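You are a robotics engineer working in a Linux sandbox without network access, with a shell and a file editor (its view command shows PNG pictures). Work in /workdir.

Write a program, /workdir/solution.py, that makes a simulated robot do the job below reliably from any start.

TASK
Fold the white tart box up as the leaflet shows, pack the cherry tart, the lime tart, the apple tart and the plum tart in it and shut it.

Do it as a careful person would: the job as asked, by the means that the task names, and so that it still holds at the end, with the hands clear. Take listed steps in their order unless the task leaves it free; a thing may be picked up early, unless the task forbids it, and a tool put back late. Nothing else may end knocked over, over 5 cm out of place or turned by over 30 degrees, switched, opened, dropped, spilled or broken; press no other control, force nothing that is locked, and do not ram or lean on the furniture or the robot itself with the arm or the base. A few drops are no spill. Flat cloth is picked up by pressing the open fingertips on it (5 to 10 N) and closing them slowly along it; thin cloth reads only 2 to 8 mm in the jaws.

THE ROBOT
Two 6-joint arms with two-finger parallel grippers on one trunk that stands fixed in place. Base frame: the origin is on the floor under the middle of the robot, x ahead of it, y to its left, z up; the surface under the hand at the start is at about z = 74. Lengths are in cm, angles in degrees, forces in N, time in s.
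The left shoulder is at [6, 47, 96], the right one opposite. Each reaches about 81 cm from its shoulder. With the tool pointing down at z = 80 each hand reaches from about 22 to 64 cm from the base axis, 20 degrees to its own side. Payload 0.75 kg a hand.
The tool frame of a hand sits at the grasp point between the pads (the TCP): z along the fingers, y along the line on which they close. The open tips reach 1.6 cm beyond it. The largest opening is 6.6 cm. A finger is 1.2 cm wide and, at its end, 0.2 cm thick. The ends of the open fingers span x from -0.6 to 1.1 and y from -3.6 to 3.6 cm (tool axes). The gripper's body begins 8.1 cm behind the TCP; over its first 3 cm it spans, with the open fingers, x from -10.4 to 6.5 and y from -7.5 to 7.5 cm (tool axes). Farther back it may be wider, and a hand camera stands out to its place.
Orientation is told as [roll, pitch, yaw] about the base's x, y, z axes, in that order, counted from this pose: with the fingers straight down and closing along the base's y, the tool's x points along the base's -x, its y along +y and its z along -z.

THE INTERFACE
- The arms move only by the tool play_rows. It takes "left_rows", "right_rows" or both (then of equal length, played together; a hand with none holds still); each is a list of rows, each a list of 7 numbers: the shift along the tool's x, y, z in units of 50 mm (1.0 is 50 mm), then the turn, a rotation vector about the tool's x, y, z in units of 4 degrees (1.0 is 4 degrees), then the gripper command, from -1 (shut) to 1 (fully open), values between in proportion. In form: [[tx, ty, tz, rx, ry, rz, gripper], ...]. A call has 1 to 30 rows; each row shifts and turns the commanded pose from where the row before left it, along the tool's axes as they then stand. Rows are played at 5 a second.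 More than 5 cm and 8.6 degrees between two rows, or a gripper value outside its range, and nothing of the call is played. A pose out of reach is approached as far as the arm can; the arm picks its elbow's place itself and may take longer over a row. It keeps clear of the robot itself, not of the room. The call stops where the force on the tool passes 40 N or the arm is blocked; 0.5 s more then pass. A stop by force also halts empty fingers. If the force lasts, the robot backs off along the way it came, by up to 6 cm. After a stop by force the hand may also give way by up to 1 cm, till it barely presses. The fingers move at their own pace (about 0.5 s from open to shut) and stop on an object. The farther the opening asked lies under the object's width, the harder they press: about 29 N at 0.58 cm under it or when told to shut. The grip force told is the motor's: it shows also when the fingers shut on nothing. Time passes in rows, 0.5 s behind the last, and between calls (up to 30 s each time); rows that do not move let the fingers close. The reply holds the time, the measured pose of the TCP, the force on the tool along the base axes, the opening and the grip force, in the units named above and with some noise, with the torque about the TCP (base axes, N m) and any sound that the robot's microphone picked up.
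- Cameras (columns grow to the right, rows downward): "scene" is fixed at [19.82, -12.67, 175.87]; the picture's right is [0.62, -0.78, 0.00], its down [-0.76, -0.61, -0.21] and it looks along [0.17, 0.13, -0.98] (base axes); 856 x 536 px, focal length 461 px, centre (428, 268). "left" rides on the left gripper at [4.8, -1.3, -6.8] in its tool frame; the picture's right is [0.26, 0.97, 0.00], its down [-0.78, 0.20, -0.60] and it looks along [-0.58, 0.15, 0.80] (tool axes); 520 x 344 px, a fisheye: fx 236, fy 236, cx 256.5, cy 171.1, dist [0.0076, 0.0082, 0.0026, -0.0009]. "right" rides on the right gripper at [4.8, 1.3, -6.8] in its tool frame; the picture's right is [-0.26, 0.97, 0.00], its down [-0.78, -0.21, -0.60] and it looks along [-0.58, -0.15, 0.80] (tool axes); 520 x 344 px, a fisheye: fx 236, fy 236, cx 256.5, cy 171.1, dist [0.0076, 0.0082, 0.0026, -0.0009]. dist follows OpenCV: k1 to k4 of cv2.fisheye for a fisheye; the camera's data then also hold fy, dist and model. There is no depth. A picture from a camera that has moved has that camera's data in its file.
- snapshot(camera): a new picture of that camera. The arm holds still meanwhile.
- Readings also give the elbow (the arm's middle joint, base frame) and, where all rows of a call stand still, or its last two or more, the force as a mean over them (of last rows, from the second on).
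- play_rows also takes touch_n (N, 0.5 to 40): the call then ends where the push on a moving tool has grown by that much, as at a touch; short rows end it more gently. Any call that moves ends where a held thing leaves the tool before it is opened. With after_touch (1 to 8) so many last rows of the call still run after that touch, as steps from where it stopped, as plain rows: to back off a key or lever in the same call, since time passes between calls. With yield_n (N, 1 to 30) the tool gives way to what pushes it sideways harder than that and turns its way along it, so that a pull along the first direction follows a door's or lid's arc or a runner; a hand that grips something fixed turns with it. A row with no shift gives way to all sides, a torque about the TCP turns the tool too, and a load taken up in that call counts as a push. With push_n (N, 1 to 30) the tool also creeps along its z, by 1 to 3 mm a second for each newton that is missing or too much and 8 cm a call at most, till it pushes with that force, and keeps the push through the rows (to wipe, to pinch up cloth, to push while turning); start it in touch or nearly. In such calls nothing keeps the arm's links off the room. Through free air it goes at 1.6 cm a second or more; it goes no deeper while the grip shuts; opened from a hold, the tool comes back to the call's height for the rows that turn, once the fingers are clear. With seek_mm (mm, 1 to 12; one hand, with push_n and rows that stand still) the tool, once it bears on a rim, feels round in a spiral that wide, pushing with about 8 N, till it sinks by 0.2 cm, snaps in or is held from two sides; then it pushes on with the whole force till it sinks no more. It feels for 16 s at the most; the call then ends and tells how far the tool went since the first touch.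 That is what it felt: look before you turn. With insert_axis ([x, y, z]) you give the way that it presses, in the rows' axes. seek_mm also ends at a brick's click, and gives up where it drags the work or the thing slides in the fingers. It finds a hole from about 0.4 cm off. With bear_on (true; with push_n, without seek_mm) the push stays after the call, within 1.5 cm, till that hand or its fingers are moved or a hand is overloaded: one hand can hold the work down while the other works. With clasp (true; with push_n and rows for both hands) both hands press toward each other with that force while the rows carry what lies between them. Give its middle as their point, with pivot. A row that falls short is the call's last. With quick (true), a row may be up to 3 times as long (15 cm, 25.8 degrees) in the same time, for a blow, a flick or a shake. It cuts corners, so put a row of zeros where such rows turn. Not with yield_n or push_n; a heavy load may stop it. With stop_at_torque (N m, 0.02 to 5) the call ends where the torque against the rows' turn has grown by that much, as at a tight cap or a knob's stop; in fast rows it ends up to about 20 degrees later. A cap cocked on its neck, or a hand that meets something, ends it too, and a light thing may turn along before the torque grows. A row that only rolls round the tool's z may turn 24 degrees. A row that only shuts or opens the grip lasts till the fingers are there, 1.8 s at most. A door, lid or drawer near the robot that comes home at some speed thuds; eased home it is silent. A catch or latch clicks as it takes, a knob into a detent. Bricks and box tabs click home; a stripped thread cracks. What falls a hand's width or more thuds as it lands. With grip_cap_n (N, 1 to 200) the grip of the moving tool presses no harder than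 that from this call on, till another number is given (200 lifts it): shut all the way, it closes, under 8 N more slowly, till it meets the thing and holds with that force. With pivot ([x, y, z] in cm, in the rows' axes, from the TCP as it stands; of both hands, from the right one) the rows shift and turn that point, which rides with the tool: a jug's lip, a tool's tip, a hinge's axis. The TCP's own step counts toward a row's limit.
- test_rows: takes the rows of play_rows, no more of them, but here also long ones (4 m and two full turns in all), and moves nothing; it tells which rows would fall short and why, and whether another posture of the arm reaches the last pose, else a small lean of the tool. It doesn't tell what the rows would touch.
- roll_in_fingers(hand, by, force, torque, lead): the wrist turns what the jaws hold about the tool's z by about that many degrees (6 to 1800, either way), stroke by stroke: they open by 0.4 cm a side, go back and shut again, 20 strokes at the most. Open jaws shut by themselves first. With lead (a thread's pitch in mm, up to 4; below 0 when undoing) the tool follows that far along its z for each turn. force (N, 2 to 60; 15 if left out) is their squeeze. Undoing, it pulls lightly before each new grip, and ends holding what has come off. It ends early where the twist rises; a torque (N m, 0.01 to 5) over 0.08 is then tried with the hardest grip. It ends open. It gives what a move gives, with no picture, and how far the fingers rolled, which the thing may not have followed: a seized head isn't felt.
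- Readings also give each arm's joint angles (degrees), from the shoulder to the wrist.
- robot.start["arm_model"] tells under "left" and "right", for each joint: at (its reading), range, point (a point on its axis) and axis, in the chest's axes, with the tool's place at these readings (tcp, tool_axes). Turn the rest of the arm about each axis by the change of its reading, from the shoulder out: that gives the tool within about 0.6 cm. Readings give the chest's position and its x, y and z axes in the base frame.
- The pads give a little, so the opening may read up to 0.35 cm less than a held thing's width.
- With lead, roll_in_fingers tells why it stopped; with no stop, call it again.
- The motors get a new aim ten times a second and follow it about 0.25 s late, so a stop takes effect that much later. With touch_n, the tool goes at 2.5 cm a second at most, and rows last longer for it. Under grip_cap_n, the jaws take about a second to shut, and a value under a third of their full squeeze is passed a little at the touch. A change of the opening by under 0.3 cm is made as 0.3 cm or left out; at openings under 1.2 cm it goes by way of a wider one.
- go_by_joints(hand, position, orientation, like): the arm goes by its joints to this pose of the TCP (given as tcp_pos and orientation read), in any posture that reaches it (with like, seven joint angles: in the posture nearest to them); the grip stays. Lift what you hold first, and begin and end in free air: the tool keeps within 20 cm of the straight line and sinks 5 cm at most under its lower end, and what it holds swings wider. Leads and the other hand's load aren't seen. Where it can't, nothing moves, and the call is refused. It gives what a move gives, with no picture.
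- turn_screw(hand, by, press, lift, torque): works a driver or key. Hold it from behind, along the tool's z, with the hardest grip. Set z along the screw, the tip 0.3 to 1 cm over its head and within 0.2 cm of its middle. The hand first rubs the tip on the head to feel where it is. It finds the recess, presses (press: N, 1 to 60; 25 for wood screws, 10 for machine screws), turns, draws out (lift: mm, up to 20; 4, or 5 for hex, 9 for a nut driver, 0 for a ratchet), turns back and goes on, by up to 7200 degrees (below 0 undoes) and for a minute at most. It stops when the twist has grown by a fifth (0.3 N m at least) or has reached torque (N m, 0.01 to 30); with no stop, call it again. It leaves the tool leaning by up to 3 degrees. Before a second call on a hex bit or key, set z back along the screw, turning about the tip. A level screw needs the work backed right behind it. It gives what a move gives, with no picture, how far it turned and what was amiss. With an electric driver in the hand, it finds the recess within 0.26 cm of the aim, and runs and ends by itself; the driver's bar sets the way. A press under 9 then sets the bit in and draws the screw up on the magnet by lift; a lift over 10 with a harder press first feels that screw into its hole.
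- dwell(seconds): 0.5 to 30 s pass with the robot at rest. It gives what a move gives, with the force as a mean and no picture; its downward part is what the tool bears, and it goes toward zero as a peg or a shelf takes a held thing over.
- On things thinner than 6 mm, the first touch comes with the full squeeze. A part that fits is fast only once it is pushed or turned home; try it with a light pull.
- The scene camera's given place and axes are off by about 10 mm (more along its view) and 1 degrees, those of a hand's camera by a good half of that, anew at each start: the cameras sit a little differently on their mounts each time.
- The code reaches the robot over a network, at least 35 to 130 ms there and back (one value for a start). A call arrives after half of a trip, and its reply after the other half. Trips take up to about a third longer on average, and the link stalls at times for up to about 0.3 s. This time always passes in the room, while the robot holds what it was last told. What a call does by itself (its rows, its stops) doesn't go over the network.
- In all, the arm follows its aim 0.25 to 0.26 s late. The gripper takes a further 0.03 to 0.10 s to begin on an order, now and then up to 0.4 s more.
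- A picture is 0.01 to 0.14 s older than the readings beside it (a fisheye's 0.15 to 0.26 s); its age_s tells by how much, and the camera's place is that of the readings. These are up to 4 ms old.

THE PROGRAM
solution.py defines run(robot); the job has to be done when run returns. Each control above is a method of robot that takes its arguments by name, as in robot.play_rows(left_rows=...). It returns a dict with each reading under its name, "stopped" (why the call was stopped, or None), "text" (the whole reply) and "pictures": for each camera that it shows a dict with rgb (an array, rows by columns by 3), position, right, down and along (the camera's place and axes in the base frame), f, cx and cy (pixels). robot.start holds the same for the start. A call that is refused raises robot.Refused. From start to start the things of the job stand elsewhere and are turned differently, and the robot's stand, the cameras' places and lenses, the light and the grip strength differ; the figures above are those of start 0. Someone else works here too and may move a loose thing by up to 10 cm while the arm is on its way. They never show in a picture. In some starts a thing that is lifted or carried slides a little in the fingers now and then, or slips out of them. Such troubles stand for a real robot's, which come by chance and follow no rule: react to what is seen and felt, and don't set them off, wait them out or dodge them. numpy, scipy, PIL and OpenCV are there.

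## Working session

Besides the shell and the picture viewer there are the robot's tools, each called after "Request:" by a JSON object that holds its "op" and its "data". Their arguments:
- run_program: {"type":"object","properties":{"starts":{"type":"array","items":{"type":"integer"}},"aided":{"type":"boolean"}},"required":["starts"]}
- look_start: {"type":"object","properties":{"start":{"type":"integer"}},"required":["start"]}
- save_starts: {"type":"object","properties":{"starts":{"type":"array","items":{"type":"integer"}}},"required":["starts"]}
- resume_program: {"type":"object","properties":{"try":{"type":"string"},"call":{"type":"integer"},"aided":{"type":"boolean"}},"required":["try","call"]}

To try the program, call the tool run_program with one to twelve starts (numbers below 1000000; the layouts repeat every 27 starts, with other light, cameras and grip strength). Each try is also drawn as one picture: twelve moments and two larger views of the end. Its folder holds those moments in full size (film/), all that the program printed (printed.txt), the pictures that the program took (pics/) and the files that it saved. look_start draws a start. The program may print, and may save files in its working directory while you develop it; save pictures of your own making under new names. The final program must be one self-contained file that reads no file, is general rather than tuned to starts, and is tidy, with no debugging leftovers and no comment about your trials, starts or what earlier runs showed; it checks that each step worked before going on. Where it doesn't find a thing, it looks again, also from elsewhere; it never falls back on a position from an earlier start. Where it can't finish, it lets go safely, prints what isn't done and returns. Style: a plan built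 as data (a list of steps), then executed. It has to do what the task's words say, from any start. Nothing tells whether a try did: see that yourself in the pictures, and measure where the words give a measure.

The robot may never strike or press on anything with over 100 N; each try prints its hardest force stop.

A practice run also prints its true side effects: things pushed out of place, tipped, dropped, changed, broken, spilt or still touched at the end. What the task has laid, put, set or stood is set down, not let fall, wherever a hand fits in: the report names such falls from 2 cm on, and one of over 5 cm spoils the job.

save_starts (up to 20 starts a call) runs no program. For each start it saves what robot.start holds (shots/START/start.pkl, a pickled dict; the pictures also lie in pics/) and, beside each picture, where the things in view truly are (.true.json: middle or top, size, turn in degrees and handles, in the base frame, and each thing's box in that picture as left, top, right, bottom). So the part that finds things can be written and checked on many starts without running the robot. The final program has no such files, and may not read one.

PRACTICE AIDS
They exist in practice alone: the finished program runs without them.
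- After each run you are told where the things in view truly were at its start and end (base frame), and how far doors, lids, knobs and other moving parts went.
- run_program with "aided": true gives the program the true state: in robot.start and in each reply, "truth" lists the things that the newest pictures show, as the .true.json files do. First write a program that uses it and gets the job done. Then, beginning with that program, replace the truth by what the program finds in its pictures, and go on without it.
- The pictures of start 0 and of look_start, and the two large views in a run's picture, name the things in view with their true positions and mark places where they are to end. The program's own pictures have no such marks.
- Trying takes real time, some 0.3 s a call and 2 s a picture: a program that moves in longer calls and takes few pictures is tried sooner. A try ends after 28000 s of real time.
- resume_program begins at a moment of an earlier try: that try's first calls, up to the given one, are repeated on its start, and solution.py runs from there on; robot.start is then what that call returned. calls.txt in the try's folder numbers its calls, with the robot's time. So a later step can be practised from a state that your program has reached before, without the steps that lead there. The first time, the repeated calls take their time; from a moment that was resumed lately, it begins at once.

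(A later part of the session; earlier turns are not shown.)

```bash
cd /workdir/src; wc -l *.py; cat a_geo.py b_arm.py
```

```text
  219 a_geo.py
  207 b_arm.py
  193 c_see.py
  170 d_job.py
  191 e_ops.py
  127 f_roll.py
   34 fake.py
   16 lg.py
    9 sn.py
   10 t10.py
   13 t11.py
   22 t12.py
   15 t13.py
   27 t14.py
   10 t15.py
   24 t16.py
   14 t17.py
   28 t5.py
   19 t6.py
   18 t7.py
   24 t8.py
   20 t9.py
   61 util.py
   16 x1.py
    6 x10.py
    2 x2.py
    5 x3.py
   16 x4.py
   28 x5.py
    6 x6.py
    3 x7.py
   15 x8.py
   51 x9.py
   90 z_dev.py
 1709 total
import re

import cv2
import numpy as np
from scipy.linalg import block_diag
from scipy.spatial.transform import Rotation

TABLE = 74.0
CARD = 0.3
X, Y, Z = np.eye(3)
TOOL_DOWN = np.diag([-1.0, 1.0, -1.0])


# ---------------------------------------------------------------- geometry

def unit(v):
    return np.asarray(v, float) / np.linalg.norm(v)


def sin(deg):
    return np.sin(np.radians(deg))


def cos(deg):
    return np.cos(np.radians(deg))


def expm(v):
    return Rotation.from_rotvec(v).as_matrix()


def logm(R):
    return Rotation.from_matrix(R).as_rotvec()


def rot(axis, deg):
    x, y, z = unit(axis)
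    K = np.array([[0, -z, y], [z, 0, -x], [-y, x, 0]])
    return np.eye(3) + sin(deg) * K + (1 - cos(deg)) * K @ K


def heading(deg):
    return np.array([cos(deg), sin(deg), 0.0])


def tool(along, closing):
    """Axes of a tool whose fingers point `along` and close as nearly as can be along `closing`."""
    z = unit(along)
    y = unit(closing - z * np.dot(closing, z))
    return np.c_[np.cross(y, z), y, z]


class Camera:
    """A picture with the place and the lens it was taken with."""

    def __init__(self, picture):
        self.rgb = picture['rgb']
        self.at = np.array(picture['position'], float)
        axes = np.c_[picture['right'], picture['down'], picture['along']]
        self.R = Rotation.from_matrix(axes).as_matrix()
        self.f = np.array([picture['f'], picture.get('fy') or picture['f']], float)
        self.centre = np.array([picture['cx'], picture['cy']], float)
        self.fisheye = picture.get('model') == 'fisheye'
        self.dist = picture.get('dist')

    def stretch(self, angle):
        return 1 + sum(k * angle ** (2 * i + 2) for i, k in enumerate(self.dist))

    def project(self, points):
        q = (np.asarray(points, float) - self.at) @ self.R
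        if not self.fisheye:
            return self.centre + self.f * q[..., :2] / np.maximum(q[..., 2:], 1e-3)
        r = np.linalg.norm(q[..., :2], axis=-1, keepdims=True) + 1e-9
        angle = np.arctan2(r, q[..., 2:])
        return self.centre + self.f * q[..., :2] / r * angle * self.stretch(angle)

    def rays(self, pixels):
        q = (np.asarray(pixels, float) - self.centre) / self.f
        r = np.linalg.norm(q, axis=-1, keepdims=True) + 1e-9
        angle = r if self.fisheye else np.arctan(r)
        for _ in range(4 if self.fisheye else 0):
            angle = r / self.stretch(angle)
        return np.concatenate([q / r * np.sin(angle), np.cos(angle)], -1) @ self.R.T

    def on_level(self, pixels, z):
        d = self.rays(pixels)
        return self.at + d * (z - self.at[2]) / np.minimum(d[..., 2:], -1e-3)


def sample(image, pixels):
    """The image at these (rows, columns, 2) pixel places; zero outside it."""
    pixels = np.asarray(pixels, np.float32)
    return cv2.remap(image, pixels[..., 0], pixels[..., 1], cv2.INTER_LINEAR)


# ---------------------------------------------------------------- the box

def both_sides(half):
    return half + [(-u, v) for u, v in half[::-1]]


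def blank_panels():
    """name: (parent, point on the crease, way from the crease to the free edge, convex outline).

    Places are (u, v) on the flat blank, from the middle of the floor; v runs toward the front wall.
    """
    panels = {
        'floor': (None, None, None, both_sides([(8.15, -8.15), (8.15, 8.15)])),
        'front': ('floor', (0, 8.15), (0, 1), both_sides([(8.15, 8.15), (8.15, 13.3)])),
        'rim': ('front', (0, 13.3), (0, 1), both_sides([(7.9, 13.3), (7.9, 13.9)])),
        'inner': ('rim', (0, 13.9), (0, 1), both_sides([(7.9, 13.9), (7.6, 18.88)])),
        'back': ('floor', (0, -8.15), (0, -1), both_sides([(8.15, -13.25), (8.15, -8.15)])),
        'lid': ('back', (0, -13.25), (0, -1), both_sides([(7.65, -28.5), (7.65, -13.25)])),
        'flap': ('lid', (0, -28.5), (0, -1), both_sides([(6.05, -32.7), (7.3, -28.5)])),
    }
    side = [(8.15, -7.8), (13.3, -7.8), (13.3, 7.8), (8.15, 7.8)]
    ear = [(8.45, 7.8), (13.13, 7.8), (13.13, 11.7), (12.15, 13.72), (8.45, 13.72)]
    wing = [(7.65, -13.6), (9.3, -14.6), (10.75, -16.2), (12.08, -18.7), (12.08, -26.1), (7.65, -27.9)]
    tab = [(2.86, 18.8), (6.1, 18.8), (6.1, 19.2), (2.86, 19.2)]
    for s, sign in (('+', 1), ('-', -1)):
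        panels['side' + s] = ('floor', (8.15 * sign, 0), (sign, 0), [(u * sign, v) for u, v in side])
        panels['wing' + s] = ('lid', (7.65 * sign, -21), (sign, 0), [(u * sign, v) for u, v in wing])
        panels['tab' + s] = ('inner', (4.5 * sign, 18.8), (0, 1), [(u * sign, v) for u, v in tab])
        for end, way in (('front', 1), ('back', -1)):
            outline = [(u * sign, v * way) for u, v in ear]
            panels[f'{end} ear{s}'] = ('side' + s, (10.8 * sign, 7.8 * way), (0, way), outline)
    return panels


PANELS = blank_panels()
CREASES = list(PANELS)[1:]


def carried_by(name):
    """The creases between the floor and this panel."""
    return [] if name == 'floor' else carried_by(PANELS[name][0]) + [name]


class Slab:
    """A panel of the flat blank: the planes that bound it, and points round its outline."""

    def __init__(self, name):
        outline = np.c_[PANELS[name][3], np.zeros(len(PANELS[name][3]))]
        creases = [PANELS[other][1:3] for other in CREASES if name in (other, PANELS[other][0])]
        normals, limits, white, points, outward = [Z, -Z], [CARD, 0.0], [True, True], [], []
        for a, b in zip(outline, np.roll(outline, -1, axis=0)):
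            normal = unit(np.cross(b - a, Z))
            normal *= np.sign(normal @ (a - outline.mean(axis=0)))
            normals.append(normal)
            limits.append(normal @ a)
            white.append(any(abs(((a + b)[:2] / 2 - at) @ way) < 0.01 for at, way in creases))
            count = max(int(np.linalg.norm(b - a) / 0.5), 1)
            points += [a + (b - a) * (i + 0.5) / count for i in range(count)]
            outward += [normal] * count
        self.normals, self.limits, self.white = np.array(normals), np.array(limits), np.array(white)
        self.points, self.outward = np.array(points), np.array(outward)


SLABS = {name: Slab(name) for name in PANELS}


class Box:
    """Where the box lies, and how far each crease is folded (degrees).

    The blank is the same on both sides, so u is always counted away from the robot.
    """

    def __init__(self, x, y, yaw, fold=None):
        self.x, self.y, self.yaw = x, y, yaw
        self.fold = {name: 0.0 for name in CREASES} | (fold or {})

    def but(self, fold):
        return Box(self.x, self.y, self.yaw, self.fold | fold)

    @property
    def flip(self):
        """1 where the front wall is toward the robot's left, -1 where it is toward its right."""
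        return 1 if cos(self.yaw) > 0 else -1

    @property
    def R(self):
        return rot(Z, self.yaw) * [self.flip, 1, 1]

    def bearing(self, angle):
        """The heading in the room of a way that is turned by this angle from u toward v."""
        return self.yaw + (angle if self.flip > 0 else 180 - angle)

    def point(self, u, v, z=0.0):
        return np.array([self.x, self.y, TABLE]) + self.R @ [u, v, z]

    def frames(self):
        """For each panel, the turn and the shift that take it from the flat blank into the room."""
        frames = {'floor': (self.R, self.point(0, 0))}
        for name in CREASES:
            parent, crease, way, _ = PANELS[name]
            R, t = frames[parent]
            pivot = np.array([*crease, CARD / 2])
            turn = rot(np.cross([*way, 0], Z), self.fold[name])
            frames[name] = (R @ turn, t + R @ (pivot - turn @ pivot))
        return frames

    def trace(self, origin, rays, names=PANELS):
        """How far each ray runs before it meets a panel, and whether it meets white there or a cut edge."""
        frames = self.frames()
        depth, white = np.full(len(rays), np.inf), np.zeros(len(rays), bool)
        for name in names:
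            (R, t), slab = frames[name], SLABS[name]
            closing = (slab.normals @ R.T) @ rays.T + 1e-12
            reach = (slab.limits - slab.normals @ R.T @ (origin - t))[:, None] / closing
            entries = np.where(closing < 0, reach, 0)
            enter = entries.max(axis=0)
            hit = (enter < np.where(closing > 0, reach, np.inf).min(axis=0)) & (enter < depth)
            depth[hit], white[hit] = enter[hit], slab.white[entries[:, hit].argmax(axis=0)]
        return depth, white

    def distance(self, points, names=PANELS):
        """How far each point is from these panels, or a little less."""
        return np.min([((points - t) @ R @ SLABS[name].normals.T - SLABS[name].limits).max(axis=1)
                       for name, (R, t) in self.frames().items() if name in names], axis=0)
from a_geo import *  # dev


# ---------------------------------------------------------------- the arms

UPPER_ARM, FOREARM, HAND, CRANK = 30.59, 30.0, 19.97, 11.3
WIDE = 6.6
GIVE = 0.01 / np.array([1.2, 4.3, 3.2, 0.45, 1.2, 0.3])    # degrees per N cm
STICTION = np.array([0.22, 0.58, 0.46, 0.11, 0.1, 0.32])    # degrees
SAG = np.array([0, 0.0233, 0.022, 0.16, 0.13, 0])    # degrees per cm that the hand's weight hangs out
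SHOULDER = {'left': np.array([6.0, 47.0, 96.0]), 'right': np.array([6.0, -47.0, 96.0])}
OTHER = {'left': 'right', 'right': 'left'}


def joints_for(side, p, R):
    """Waist, upper arm and forearm (both from upright), forearm roll, wrist pitch and wrist roll, in degrees."""
    wrist = p - HAND * R[:, 2] - SHOULDER[side]
    d = min(np.linalg.norm(wrist), UPPER_ARM + FOREARM - 0.01)
    waist = np.degrees(np.arctan2(wrist[1], wrist[0]))
    upper = np.degrees(np.arctan2(np.hypot(*wrist[:2]), wrist[2])
                       - np.arccos((UPPER_ARM ** 2 + d * d - FOREARM ** 2) / (2 * UPPER_ARM * d)))
    elbow = 180 - np.degrees(np.arccos((UPPER_ARM ** 2 + FOREARM ** 2 - d * d) / (2 * UPPER_ARM * FOREARM)))
    M = (rot(Z, waist) @ rot(Y, upper + elbow)).T @ R
    hand = np.degrees([np.arctan2(M[1, 2], M[0, 2]), np.arccos(np.clip(M[2, 2], -1, 1)), np.arctan2(M[2, 1], -M[2, 0])])
    return np.r_[waist, upper, elbow, hand]


def chain(side, q):
    """The tool's place and axes at these joint angles, and how it moves with each joint (cm, radians)."""
    p, R, axes = SHOULDER[side], np.eye(3), []
    for angle, axis, length in zip(q, (Z, Y, Y, Z, Y, Z), (0, UPPER_ARM, FOREARM, 0, 0, HAND)):
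        axes.append((R @ axis, p))
        R = R @ rot(axis, angle)
        p = p + length * R[:, 2]
    return p, R, np.array([np.r_[np.cross(axis, p - at), axis] for axis, at in axes]).T


def hand_spheres(p, R, width):
    """Balls that hold the hand: middles and radii. The first six are the ends of the fingers."""
    finger = ((1.2, 0.2, 0.5), (0, 0.4, 0.7), (-1.5, 0.7, 0.9), (-3, 1.0, 1.2), (-5, 1.4, 1.6), (-7, 1.7, 1.9))
    balls = [[0.35, s * (width / 2 + out), z, r] for z, out, r in finger for s in (-1, 1)]
    balls += [[0, y, -9.5, 1.9] for y in range(-6, 7, 2)]
    balls += [[0, 0, z, 3.6] for z in (-12, -15, -18, -21)]
    balls += [[-8, 0, -9.8, 2.8], [-5, 0, -11.5, 2.0], [4.8, 0, -8, 2.2], [4.5, 0, -10, 2.2]]
    balls = np.array(balls)
    return p + balls[:, :3] @ R.T, balls[:, 3]


def hand_gap(one, two):
    (P, r), (Q, s) = hand_spheres(*one), hand_spheres(*two)
    return (np.linalg.norm(P[:, None] - Q, axis=2) - r[:, None] - s).min()


def ease(side, p, R):
    """How far this pose lies inside the arm's limits, in about centimetres; below zero it is not to be used."""
    q = joints_for(side, p, R)
    reach = np.linalg.norm(p - HAND * R[:, 2] - SHOULDER[side])
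    middles, radii = hand_spheres(p, R, WIDE)
    off_body = (np.maximum(middles[:, 0] - 17.5, middles[:, 2] - 84) - radii).min()
    return min(59.6 - reach, (80 - q[1]) / 3, (123 - q[4]) / 3, (q[4] - 12) / 3, (170 - abs(q[5])) / 3,
               (168 - abs(q[3])) / 3, off_body)


class Failed(Exception):
    """A step did not do what it should."""


class Stopped(Failed):
    """A move was stopped before its end."""


class Pose:
    """A point `tip` of the tool (tool axes) is to be at `point`, pushing on the room with `push` (N)."""

    def __init__(self, point, R, tip=(0, 0, 1.6), width=None, push=(0, 0, 0), rows=1, swing=False):
        self.R, self.tip, self.push = R, np.array(tip, float), np.array(push, float)
        self.p = np.array(point, float) - R @ self.tip
        self.width, self.rows, self.swing = width, rows, swing


class Arm:
    """One arm: turns poses in the room into rows, allowing for its soft joints and for what its readings miss."""

    def __init__(self, side, reply):
        self.side = side
        self.width = WIDE
        self.slack = np.zeros(6)
        self.errors = np.zeros(15)    # joint zeros, shoulder's shift, camera's shift and turn on its mount
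        self.spread = np.diag(np.r_[1.0, 0.6, 0.6, 3.5, 1.5, 0.6, [0.45] * 3, [0.6] * 3, [0.6] * 3] ** 2)
        self.read(reply)
        self.restart()

    def read(self, reply):
        self.p = np.array(reply[self.side + '_tcp_pos'], float)
        self.R = Rotation.from_euler('xyz', reply[self.side + '_orientation'], degrees=True).as_matrix() @ TOOL_DOWN
        self.opening = reply[self.side + '_width']
        self.force = np.array(reply[self.side + '_wrist_force'], float)
        self.torque = np.array(reply[self.side + '_torque'], float)
        self.joints = reply[self.side + '_joint angles']

    def true_pose(self, p=None, R=None, errors=None):
        """Where the tool really is when it is read to be at this pose (the present one if none is given)."""
        errors = self.errors if errors is None else errors
        q = joints_for(self.side, *((self.p, self.R) if p is None else (p, R)))
        p, R, _ = chain(self.side, q + errors[:6])
        return p + errors[6:9], R

    def camera_pose(self, camera, p, R, errors):
        """Where a camera that was read at `camera`, with the tool at (p, R), really was."""
        at, axes = self.true_pose(p, R, errors)
        return (at + axes @ (R.T @ (camera[0] - p) + errors[9:12]),
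                axes @ expm(np.radians(errors[12:])) @ R.T @ camera[1])

    def restart(self):
        """Go on from where the arm is read to be."""
        self.aim = self.p, self.R
        self.want = self.true_pose()
        self.push = np.zeros(3)

    def route(self, poses, step, turn):
        """One (place, axes, opening, tip, push) for each row on the way through these poses."""
        (p0, R0), push0, width, way = self.want, self.push, self.width, []
        for pose in poses:
            width = width if pose.width is None else pose.width
            a, b = p0 + R0 @ pose.tip, pose.p + pose.R @ pose.tip
            if pose.swing:
                q0, q1 = joints_for(self.side, p0, R0), joints_for(self.side, pose.p, pose.R)
                marks = [chain(self.side, q0 + (q1 - q0) * t)[:2] for t in np.linspace(0, 1, 7)]
                marks = [(p + R @ pose.tip, R) for p, R in marks]
                for (point, _), z in zip(marks, np.linspace(a[2], b[2], 7)):
                    point[2] = max(point[2], z)
                marks[0], marks[-1] = (a, R0), (b, pose.R)
            else:
                marks = [(a, R0), (b, pose.R)]
            legs = [(a, b - a, Ra, logm(Ra.T @ Rb)) for (a, Ra), (b, Rb) in zip(marks, marks[1:])]
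            needs = np.cumsum([0] + [max(np.linalg.norm(d) / step, np.degrees(np.linalg.norm(r)) / turn, 1e-6)
                                     for _, d, _, r in legs])
            count = max(pose.rows, int(np.ceil(needs[-1])))
            for share in np.arange(1, count + 1) / count:
                at = np.interp(share * needs[-1], needs, np.arange(len(needs)))
                k = min(int(at), len(legs) - 1)
                start, shift, R, turned = legs[k]
                R = R @ expm(turned * (at - k))
                way.append((start + shift * (at - k) - R @ pose.tip, R, width, pose.tip,
                            push0 + (pose.push - push0) * share))
            p0, R0, push0 = pose.p, pose.R, pose.push
        return way

    def row(self, p, R, width, tip, push):
        """The row that takes the tool to this pose."""
        q, before = (joints_for(self.side, at - self.errors[6:9], axes) for at, axes in ((p, R), self.want))
        self.slack = np.clip(self.slack + (q - before) / 0.12, -1, 1)
        self.want, self.push, self.width = (p, R), push, width
        levers = chain(self.side, q)[2].T
        give = GIVE * (levers @ np.r_[push, np.cross(R @ tip, push)])
        sag = SAG * (levers @ np.r_[-Z, np.cross(17 * R[:, 2], Z)])
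        p, R, _ = chain(self.side, q - self.errors[:6] + give - sag + STICTION * self.slack)
        at, axes = self.aim
        shift, turn = axes.T @ (p - at), np.degrees(logm(axes.T @ R))
        over = max(1, np.linalg.norm(shift) / 4.95, np.linalg.norm(turn) / 8.5)
        shift, turn = shift / over, turn / over
        self.aim = at + axes @ shift, axes @ expm(np.radians(turn))
        return [float(v) for v in (*shift / 5, *turn / 4, np.clip(2 * width / WIDE - 1, -1, 1))]


class Arms:
    """Both arms of the robot."""

    def __init__(self, robot):
        self.robot = robot
        self.arm = {side: Arm(side, robot.start) for side in SHOULDER}
        self.clicks = 0

    def __getitem__(self, side):
        return self.arm[side]

    def go(self, poses, step=3.5, turn=7.0, rest=0, folding=True, **options):
        """Move the hands named in `poses` through their poses together."""
        ways = {side: self[side].route(way, step, turn) for side, way in poses.items()}
        first, count = 0, max(len(way) for way in ways.values()) + rest
        while first < count:
            span = range(first, min(first + 30, count))
            rows = {side + '_rows': [self[side].row(*way[min(i, len(way) - 1)]) for i in span]
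                    for side, way in ways.items()}
            reply = self.robot.play_rows(**rows, **options)
            for arm in self.arm.values():
                arm.read(reply)
            self.clicks += sum(line.count('click') for line in reply['text'].splitlines() if line.startswith('heard'))
            stopped = reply['stopped'] or ('a pose is out of reach' if 'out of reach' in reply['text'] else '')
            if folding and 'left the tool' in stopped:    # card that gives way in the jaws feels like a lost load
                first += int(re.search(r'row (\d+)', stopped)[1])
                for side in ways:
                    self[side].aim = self[side].p, self[side].R
            elif stopped:
                for arm in self.arm.values():
                    arm.restart()
                raise Stopped(stopped)
            else:
                first = span.stop

    def anchor(self, side):
        """Tell an arm in free air its pose outright, so that the rows after it start from a known command."""
        arm = self[side]
        p, R = arm.aim
        orientation = Rotation.from_matrix(R @ TOOL_DOWN).as_euler('xyz', degrees=True)
        arm.read(self.robot.go_by_joints(hand=side, position=p.tolist(), orientation=orientation.tolist(),
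                                         like=arm.joints))
```

```bash
cd /workdir/src; cat c_see.py d_job.py
```

```text
from b_arm import *  # dev


# ---------------------------------------------------------------- seeing the box

class Stand:
    """The stand of the scene camera, which sits a little off its given place."""

    def __init__(self):
        self.errors = np.zeros(6)
        self.spread = np.diag(np.r_[[1.3] * 3, [1.2] * 3] ** 2)

    @staticmethod
    def camera_pose(camera, p, R, errors):
        return camera[0] + errors[:3], expm(np.radians(errors[3:])) @ camera[1]


class View(Camera):
    """A picture sorted into white card and brown wood, seen from where its carrier really holds the camera.

    `own` is what is left for this picture alone: a shift, a turn and the pixels by which white spills over.
    """

    OWN_DOUBT = np.r_[[0.06] * 3, [0.002] * 3, 0.5]

    def __init__(self, picture, carrier):
        super().__init__(picture)
        rgb = cv2.GaussianBlur(self.rgb.astype(np.float32), (0, 0), 0.7)
        red, self.blue = rgb[..., 0], np.ascontiguousarray(rgb[..., 2])
        ratio = (self.blue + 2) / (red + 2)
        plain = np.abs(rgb[..., 1] - (red + self.blue) / 2) < 0.12 * red + 6
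        self.card = np.clip((ratio - 0.55) / 0.15, 0, 1) * np.clip((self.blue - 45) / 25, 0, 1) * plain
        self.wood = np.clip((0.6 - ratio) / 0.12, 0, 1) * np.clip((red - 35) / 25, 0, 1)
        self.carrier = carrier
        self.read = (self.at, self.R), getattr(carrier, 'p', None), getattr(carrier, 'R', None)
        self.place(carrier.errors, np.zeros(7))
        nudged = [carrier.camera_pose(*self.read, carrier.errors + 0.01 * e) for e in np.eye(len(carrier.errors))]
        self.by_errors = np.array([np.r_[at - self.at, logm(R @ self.R.T)] for at, R in nudged]).T / 0.01

    def place(self, errors, own):
        at, R = self.carrier.camera_pose(*self.read, errors)
        self.own, self.at, self.R = own, at + own[:3], expm(own[3:6]) @ R

    def outline(self, box):
        """Points of the box at which white should end in this picture, their pixels, normals and panels."""
        frames = box.frames()
        points, outward, owner = [], [], []
        for index, (name, slab) in enumerate(SLABS.items()):
            R, t = frames[name]
            face = CARD if (self.at - t) @ R[:, 2] > CARD / 2 else 0.0
            points.append((slab.points + face * Z) @ R.T + t)
            outward.append(np.c_[slab.outward @ R.T, np.cross(slab.outward, Z) @ R.T])
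            owner += [index] * len(slab.points)
        points, outward, owner = np.vstack(points), np.vstack(outward), np.array(owner)
        pixels = self.project(points)
        tangent = self.project(points + 0.05 * outward[:, 3:]) - pixels
        normals = tangent[:, ::-1] * [1, -1] / (np.linalg.norm(tangent, axis=1, keepdims=True) + 1e-9)
        away = self.project(points + 0.05 * outward[:, :3]) - pixels
        normals *= np.sign((normals * away).sum(axis=1, keepdims=True))
        keep = ((pixels > 4) & (pixels < np.array(self.blue.shape[::-1]) - 5)).all(axis=1)
        points, pixels, normals, owner = points[keep], pixels[keep], normals[keep], owner[keep]
        probes = self.rays(np.vstack([pixels + k * normals for k in (-0.05, -2, 0.5, 2)]))
        depth, white = (a.reshape(4, -1) for a in box.trace(self.at, probes))
        seen = np.abs(depth[0] - np.linalg.norm(points - self.at, axis=1)) < 0.5
        keep = seen & white[1] & ~white[2] & ~white[3]
        return points[keep], pixels[keep], normals[keep], owner[keep]

    def find_edges(self, pixels, normals, reach):
        """How many pixels out along each normal white gives way to brown, and how clearly."""
        steps = np.arange(-reach - 3, reach + 8)
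        lines = pixels[:, None] + steps[:, None] * normals[:, None]
        blue, card, wood = (sample(image, lines) for image in (self.blue, self.card, self.wood))
        n = 2 * reach + 1
        drop = blue[:, :-2] - blue[:, 2:]
        brown = np.max([wood[:, k:k + n] for k in range(4, 10)], axis=0)
        clear = np.clip(drop[:, 2:2 + n] / (blue[:, 1:1 + n] + 20), 0, 1) * card[:, 1:1 + n] * brown
        peak = (drop[:, 2:2 + n] >= drop[:, 1:1 + n]) & (drop[:, 2:2 + n] >= drop[:, 3:3 + n])
        best = (clear * peak * np.exp(-(steps[3:3 + n] / reach) ** 2)).argmax(axis=1)
        rows = np.arange(len(best))
        a, b, c = (drop[rows, best + k] for k in (1, 2, 3))
        offset = best - reach + np.clip((a - c) / (2 * (a - 2 * b + c) - 1e-6), -0.5, 0.5)
        return offset, (clear * peak)[rows, best] > 0.15


def fit(box, views, doubt, reaches=(30, 20, 14, 9, 6, 4, 3, 3), learn=False):
    """The box that lays its outline best on the pictures, and the share of that outline that was found.

    doubt: how far 'place' (cm), 'yaw' and each named crease (degrees) may be from what `box` says.
    With learn, a good fit also teaches the arms and the stand their errors.
    """
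    names = [name for name in CREASES if doubt.get(name)]
    moved = np.array([[name in carried_by(panel) for name in names] for panel in PANELS], float)
    carriers = list(dict.fromkeys(view.carrier for view in views))
    means = ([np.r_[box.x, box.y, box.yaw, [box.fold[name] for name in names]]]
             + [carrier.errors for carrier in carriers] + [np.zeros(7) for _ in views])
    spreads = ([np.diag(np.r_[doubt['place'], doubt['place'], doubt['yaw'], [doubt[name] for name in names]] ** 2.0)]
               + [carrier.spread for carrier in carriers] + [np.diag(View.OWN_DOUBT ** 2) for _ in views])
    ends = np.cumsum([len(mean) for mean in means])
    part = {key: slice(end - len(mean), end) for key, mean, end in zip(['box'] + carriers + views, means, ends)}
    start, firmness = np.concatenate(means), np.linalg.inv(block_diag(*spreads))
    state = start
    for reach in reaches:
        H, g = firmness.copy(), firmness @ (start - state)
        frames, found, expected = box.frames(), 0, 0
        for view in views:
            view.place(state[part[view.carrier]], state[part[view]])
            points, pixels, normals, owner = view.outline(box)
            if len(points) < 5:
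                continue
            offset, clear = view.find_edges(pixels, normals, reach if view.fisheye else max(reach // 2, 3))
            offset -= view.own[6]
            slope = np.stack([((view.project(points + 0.01 * e) - pixels) * normals).sum(axis=1) / 0.01
                              for e in (X, Y, Z)], axis=1)
            J = np.zeros((len(points), len(state)))
            J[:, :2] = slope[:, :2]
            J[:, 2] = np.radians(np.cross(points - box.point(0, 0), slope)[:, 2])
            for j, name in enumerate(names):
                (R, t), (_, crease, way, _) = frames[name], PANELS[name]
                lever = points - (R @ [*crease, CARD / 2] + t)
                J[:, 3 + j] = np.radians(np.cross(lever @ R, slope @ R) @ np.cross([*way, 0], Z)) * moved[owner, j]
            by_camera = np.c_[-slope, -np.cross(points - view.at, slope)]
            J[:, part[view]] = np.c_[by_camera, np.ones(len(points))]
            J[:, part[view.carrier]] = by_camera @ view.by_errors
            scale = reach / 4 if view.fisheye else max(reach / 8, 0.6)
            weight = clear / (1 + (offset / scale) ** 2) / (2 * scale) ** 2
            H += J.T @ (J * weight[:, None])
            g += J.T @ (offset * weight)
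            bare = (sample(view.card + view.wood, [pixels - 3 * normals, pixels + 3 * normals]) > 0.5).all(axis=0)
            found += (bare & clear & (np.abs(offset) < 2)).sum()
            expected += bare.sum()
        state = state + np.linalg.solve(H, g)
        box = Box(*state[:3], box.fold | dict(zip(names, state[3:])))
    share, spread = found / max(expected, 40), np.linalg.inv(H)
    for view in views:
        view.place(state[part[view.carrier]], state[part[view]])
    if learn and share > 0.6:
        for carrier in carriers:
            carrier.errors, carrier.spread = state[part[carrier]], spread[part[carrier], part[carrier]]
    return box, share


def search(box, view, turns, within):
    """The place on the table, and the one of these yaws, at which the box's shape matches the picture best."""
    cell, half = 0.5, 36
    ticks = np.arange(-half, half + cell, cell)
    wide = np.arange(-half - within, half + within + cell, cell)

    def ground(steps):
        x, y = np.meshgrid(box.x + steps, box.y + steps, indexing='ij')
        return np.stack([x, y, np.full_like(x, TABLE)], axis=-1)

    seen = sample(view.card - view.wood, view.project(ground(wide)))
    rays = (ground(ticks) - view.at).reshape(-1, 3)
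    best = (-np.inf, box)
    for yaw in turns:
        turned = Box(box.x, box.y, yaw, box.fold)
        shape = turned.trace(view.at, rays)[1].reshape(len(ticks), -1).astype(np.float32)
        ring = cv2.dilate(shape, np.ones((9, 9))) - shape
        score = cv2.matchTemplate(seen, shape - ring, cv2.TM_CCORR)
        i, j = np.unravel_index(score.argmax(), score.shape)
        if score[i, j] > best[0]:
            best = score[i, j], Box(box.x - within + i * cell, box.y - within + j * cell, yaw, box.fold)
    return best[1]


def sweep(name, *span):
    """Folds of one crease to try."""
    return [{name: angle} for angle in range(*span)]


def scan(box, views, folds):
    """The box with the one of these folds that matches the pictures best."""
    moving = [panel for panel in PANELS if set(folds[0]) & set(carried_by(panel))]
    trials = [box.but(fold) for fold in folds]
    scores = np.zeros(len(trials))
    corners = np.vstack([SLABS[panel].points[::4] @ R.T + t for trial in trials[::3] + trials[-1:]
                         for panel, (R, t) in trial.frames().items() if panel in moving])
    for view in views:
        pixels = view.project(corners)
        low = np.maximum(pixels.min(axis=0) - 6, 0)
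        high = np.minimum(pixels.max(axis=0) + 6, np.array(view.blue.shape[::-1]) - 1)
        if (high - low).min() < 4:
            continue
        pitch = max(np.sqrt(np.prod(high - low) / 5000), 1)
        pixels = np.stack(np.meshgrid(*(np.arange(a, b, pitch) for a, b in zip(low, high))), axis=-1)
        ahead = view.on_level(pixels, TABLE)[..., 0]
        evidence = (sample(view.card, pixels) * ((ahead > 27) & (ahead < 62)) - sample(view.wood, pixels)).ravel()
        rays = view.rays(pixels).reshape(-1, 3)
        rest_depth, rest_white = box.trace(view.at, rays, [panel for panel in PANELS if panel not in moving])
        for k, trial in enumerate(trials):
            depth, white = trial.trace(view.at, rays, moving)
            scores[k] += evidence[np.where(depth < rest_depth, white, rest_white)].sum() * pitch ** 2
    return trials[scores.argmax()]
from c_see import *  # dev
log = print  # dev


# ---------------------------------------------------------------- looking and getting about

TIP_X, TIP_HALF, TIP_Z = 0.45, 0.5, 1.6
SIGN = {'left': 1, 'right': -1}
APART = 2.5    # the least gap between the hands


def facing(camera_heading, lean_heading=0.0, lean=0.0):
    """Tool axes with the hand's camera tipped toward one heading and the fingers leaning toward another."""
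    return rot(heading(lean_heading - 90), lean) @ rot(Z, camera_heading) @ TOOL_DOWN


def fingertip(R, finger=0, width=0.0):
    """The lowest place of a finger's end (finger: +1 or -1 along the tool's y, 0 for between them)."""
    return np.array([TIP_X - TIP_HALF * np.clip(R[2, 0] / 0.05, -1, 1), finger * width / 2, TIP_Z])


def raised(pose, z):
    """The same pose with the TCP no lower than z."""
    return Pose(np.r_[pose.p[:2], max(pose.p[2], z)], pose.R, (0, 0, 0), pose.width)


class Stance:
    """A way to hold the hand, in the box's axes: where its camera looks, and where and how far its fingers lean."""

    def __init__(self, box, look, toward=0.0, lean=0.0):
        self.box, self.R = box, facing(box.bearing(look), box.bearing(toward), lean)

    def at(self, u, v, z, width, finger=(0, 0, 0), push=(0, 0, 0), command=None, rows=1):
        """The end of the finger on the side `finger` (or the place between the two) is at (u, v, z)."""
        which = np.sign(np.round(self.R[:, 1] @ self.box.R @ finger, 3))
        return Pose(self.box.point(u, v, z), self.R, fingertip(self.R, which, width),
                    width if command is None else command, self.box.R @ push, rows)


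class Job:
    """The robot, and what it knows of the box."""

    def __init__(self, robot):
        self.robot = robot
        self.arms = Arms(robot)
        self.stand = Stand()
        self.box = None

    def hand(self, end):
        """The hand that is nearer to the box's front (end = 1) or to its lid (end = -1)."""
        return 'left' if end == self.box.flip else 'right'

    def view(self, camera):
        picture = self.robot.snapshot(camera=camera)['pictures'][camera]
        return View(picture, self.stand if camera == 'scene' else self.arms[camera])

    def look(self, cameras, scans=()):
        """Bring the box up to date from new pictures. scans: lists of folds to try, for what may have moved far."""
        views = [self.view(camera) for camera in cameras]
        doubt = {name: 1.5 for name, angle in self.box.fold.items() if abs(angle) > 2} | {'place': 1.5, 'yaw': 3}
        doubt |= {name: 6 for folds in scans for name in folds[0]}
        box = self.box
        for reaches in ((24, 16, 10, 6), (10, 6, 4, 3, 3)):
            for folds in scans:
                box = scan(box, views, folds)
            box, share = fit(box, views, doubt, reaches)
        log('   SEE', np.array([box.x, box.y, box.yaw]), {k: round(float(v), 1) for k, v in box.fold.items() if abs(v) > .9}, round(share, 2))  # log
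        self.box = box
        return share

    def room(self, side, way):
        """The least room that a hand has on its way, from the box and from the other hand."""
        other = self.arms[OTHER[side]]
        least = np.inf
        for p, R, width, *_ in way:
            middles, radii = hand_spheres(p, R, width)
            least = min(least, (self.box.distance(middles) - radii).min(),
                        hand_gap((p, R, width), (*other.want, other.width)) + 1 - APART, ease(side, p, R) + 2)
        return least

    def way_to(self, side, pose):
        """Poses that take a hand to `pose` over whatever is in between."""
        arm = self.arms[side]
        here = Pose(*arm.want, (0, 0, 0))
        best = (-np.inf, None)
        for z in TABLE + np.array([8, 11, 14, 18, 22, 27]):
            up, over = raised(here, z), raised(pose, z)
            over.swing = True
            way = ([up] if here.p[2] < z - 0.5 else []) + [over]
            room = self.room(side, arm.route(way, 3, 10)[int(max(z - here.p[2], 0) / 3):])
            way += [pose] if pose.p[2] < z else []
            if room > best[0] + 0.3:
                best = room, way
            if room > 1.5:
                break
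        return best[1]

    def travel(self, **poses):
        """Take hands to these poses: together, or one after the other where they would come too close."""
        pace = {'step': 4.5, 'turn': 8}
        ways = {side: self.way_to(side, pose) for side, pose in poses.items()}
        if len(ways) == 2:
            one, two = (self.arms[side].route(way, **pace) for side, way in ways.items())
            if min(hand_gap(one[min(i, len(one) - 1)][:3], two[min(i, len(two) - 1)][:3])
                   for i in range(max(len(one), len(two)))) < APART:
                for side in sorted(ways, key=lambda side: -self.room(side, self.arms[side].route(ways[side], **pace))):
                    self.travel(**{side: poses[side]})
                return
        self.arms.go(ways, rest=2, **pace)

    def let_go(self):
        """Open both hands, lift them from wherever they are, and take up their commands anew."""
        for side, arm in self.arms.arm.items():
            for _ in range(3):
                here = Pose(*arm.want, (0, 0, 0), min(arm.opening + 1.2, WIDE), rows=2)
                back = Pose(here.p, here.R, (0, 0, 4), here.width)
                try:
                    self.arms.go({side: [here, back, raised(back, TABLE + 13)]}, step=1, rest=2)
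                    self.arms.anchor(side)
                    break
                except (Stopped, self.robot.Refused):
                    arm.restart()

    def parked(self, side):
        """Out of the other hand's way, with the box in view."""
        point = np.array([27, 31 * SIGN[side], TABLE + 20])
        toward = self.box.point(0, 0) - point
        return Pose(point, facing(np.degrees(np.arctan2(toward[1], toward[0]))), width=WIDE)

    def park(self, *sides):
        poses = {side: self.parked(side) for side in sides}
        poses = {side: pose for side, pose in poses.items() if np.linalg.norm(pose.p - self.arms[side].want[0]) > 2}
        if poses:
            self.travel(**poses)

    def survey(self, scans=()):
        """Look at the box from above both of its ends."""
        self.travel(**{self.hand(end): Stance(self.box, -90 * end, -90 * end, 10).at(-2, 11 * end, 13, WIDE)
                       for end in (1, -1)})
        return self.look(SIGN, scans)


def attempt(job, step, *arguments):
    """Carry out a step; where it is stopped or fails, let go and take it up again from what is then seen."""
    for tries_left in (3, 2, 1, 0):
        try:
            return step(job, *arguments)
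        except Failed as trouble:
            log('   RETRY', trouble)  # log
            job.let_go()
            if not tries_left or not isinstance(trouble, Stopped):
                raise


def find_box(job):
    """Find the flat blank, and learn from it where the hands and the cameras really are."""
    pictures = job.robot.start['pictures']
    views = [View(pictures['scene'], job.stand)] + [View(pictures[side], job.arms[side]) for side in SIGN]
    doubt = {'place': 3, 'yaw': 6}
    job.box, _ = fit(search(Box(45, 2, 0), views[0], range(-90, 270, 6), 16), views[:1], doubt)
    middle = np.clip(job.box.point(0, -6)[1], -6, 6)
    for side in SIGN:
        job.arms.anchor(side)
    for x, y, z, camera, lean_heading, lean in ((33, 15, 11, -15, 0, 0), (44, 13, 9, -80, 0, 30),
                                                (37, 14, 9, -100, 180, 25), (48, 15, 11, -165, -45, 15)):
        job.travel(**{side: Pose([x, middle + y * sign, TABLE + z], facing(camera * sign, lean_heading * sign, lean))
                      for side, sign in SIGN.items()})
        views += [job.view(side) for side in SIGN]
    job.box, share = fit(job.box, views, doubt, (40, 30, 30, 20, 20, 14, 9, 6, 4, 3, 3), learn=True)
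    log('   CAL', np.array([job.box.x, job.box.y, job.box.yaw]), round(share, 2), *(job.arms[h].errors.round(1) for h in SIGN))  # log
```

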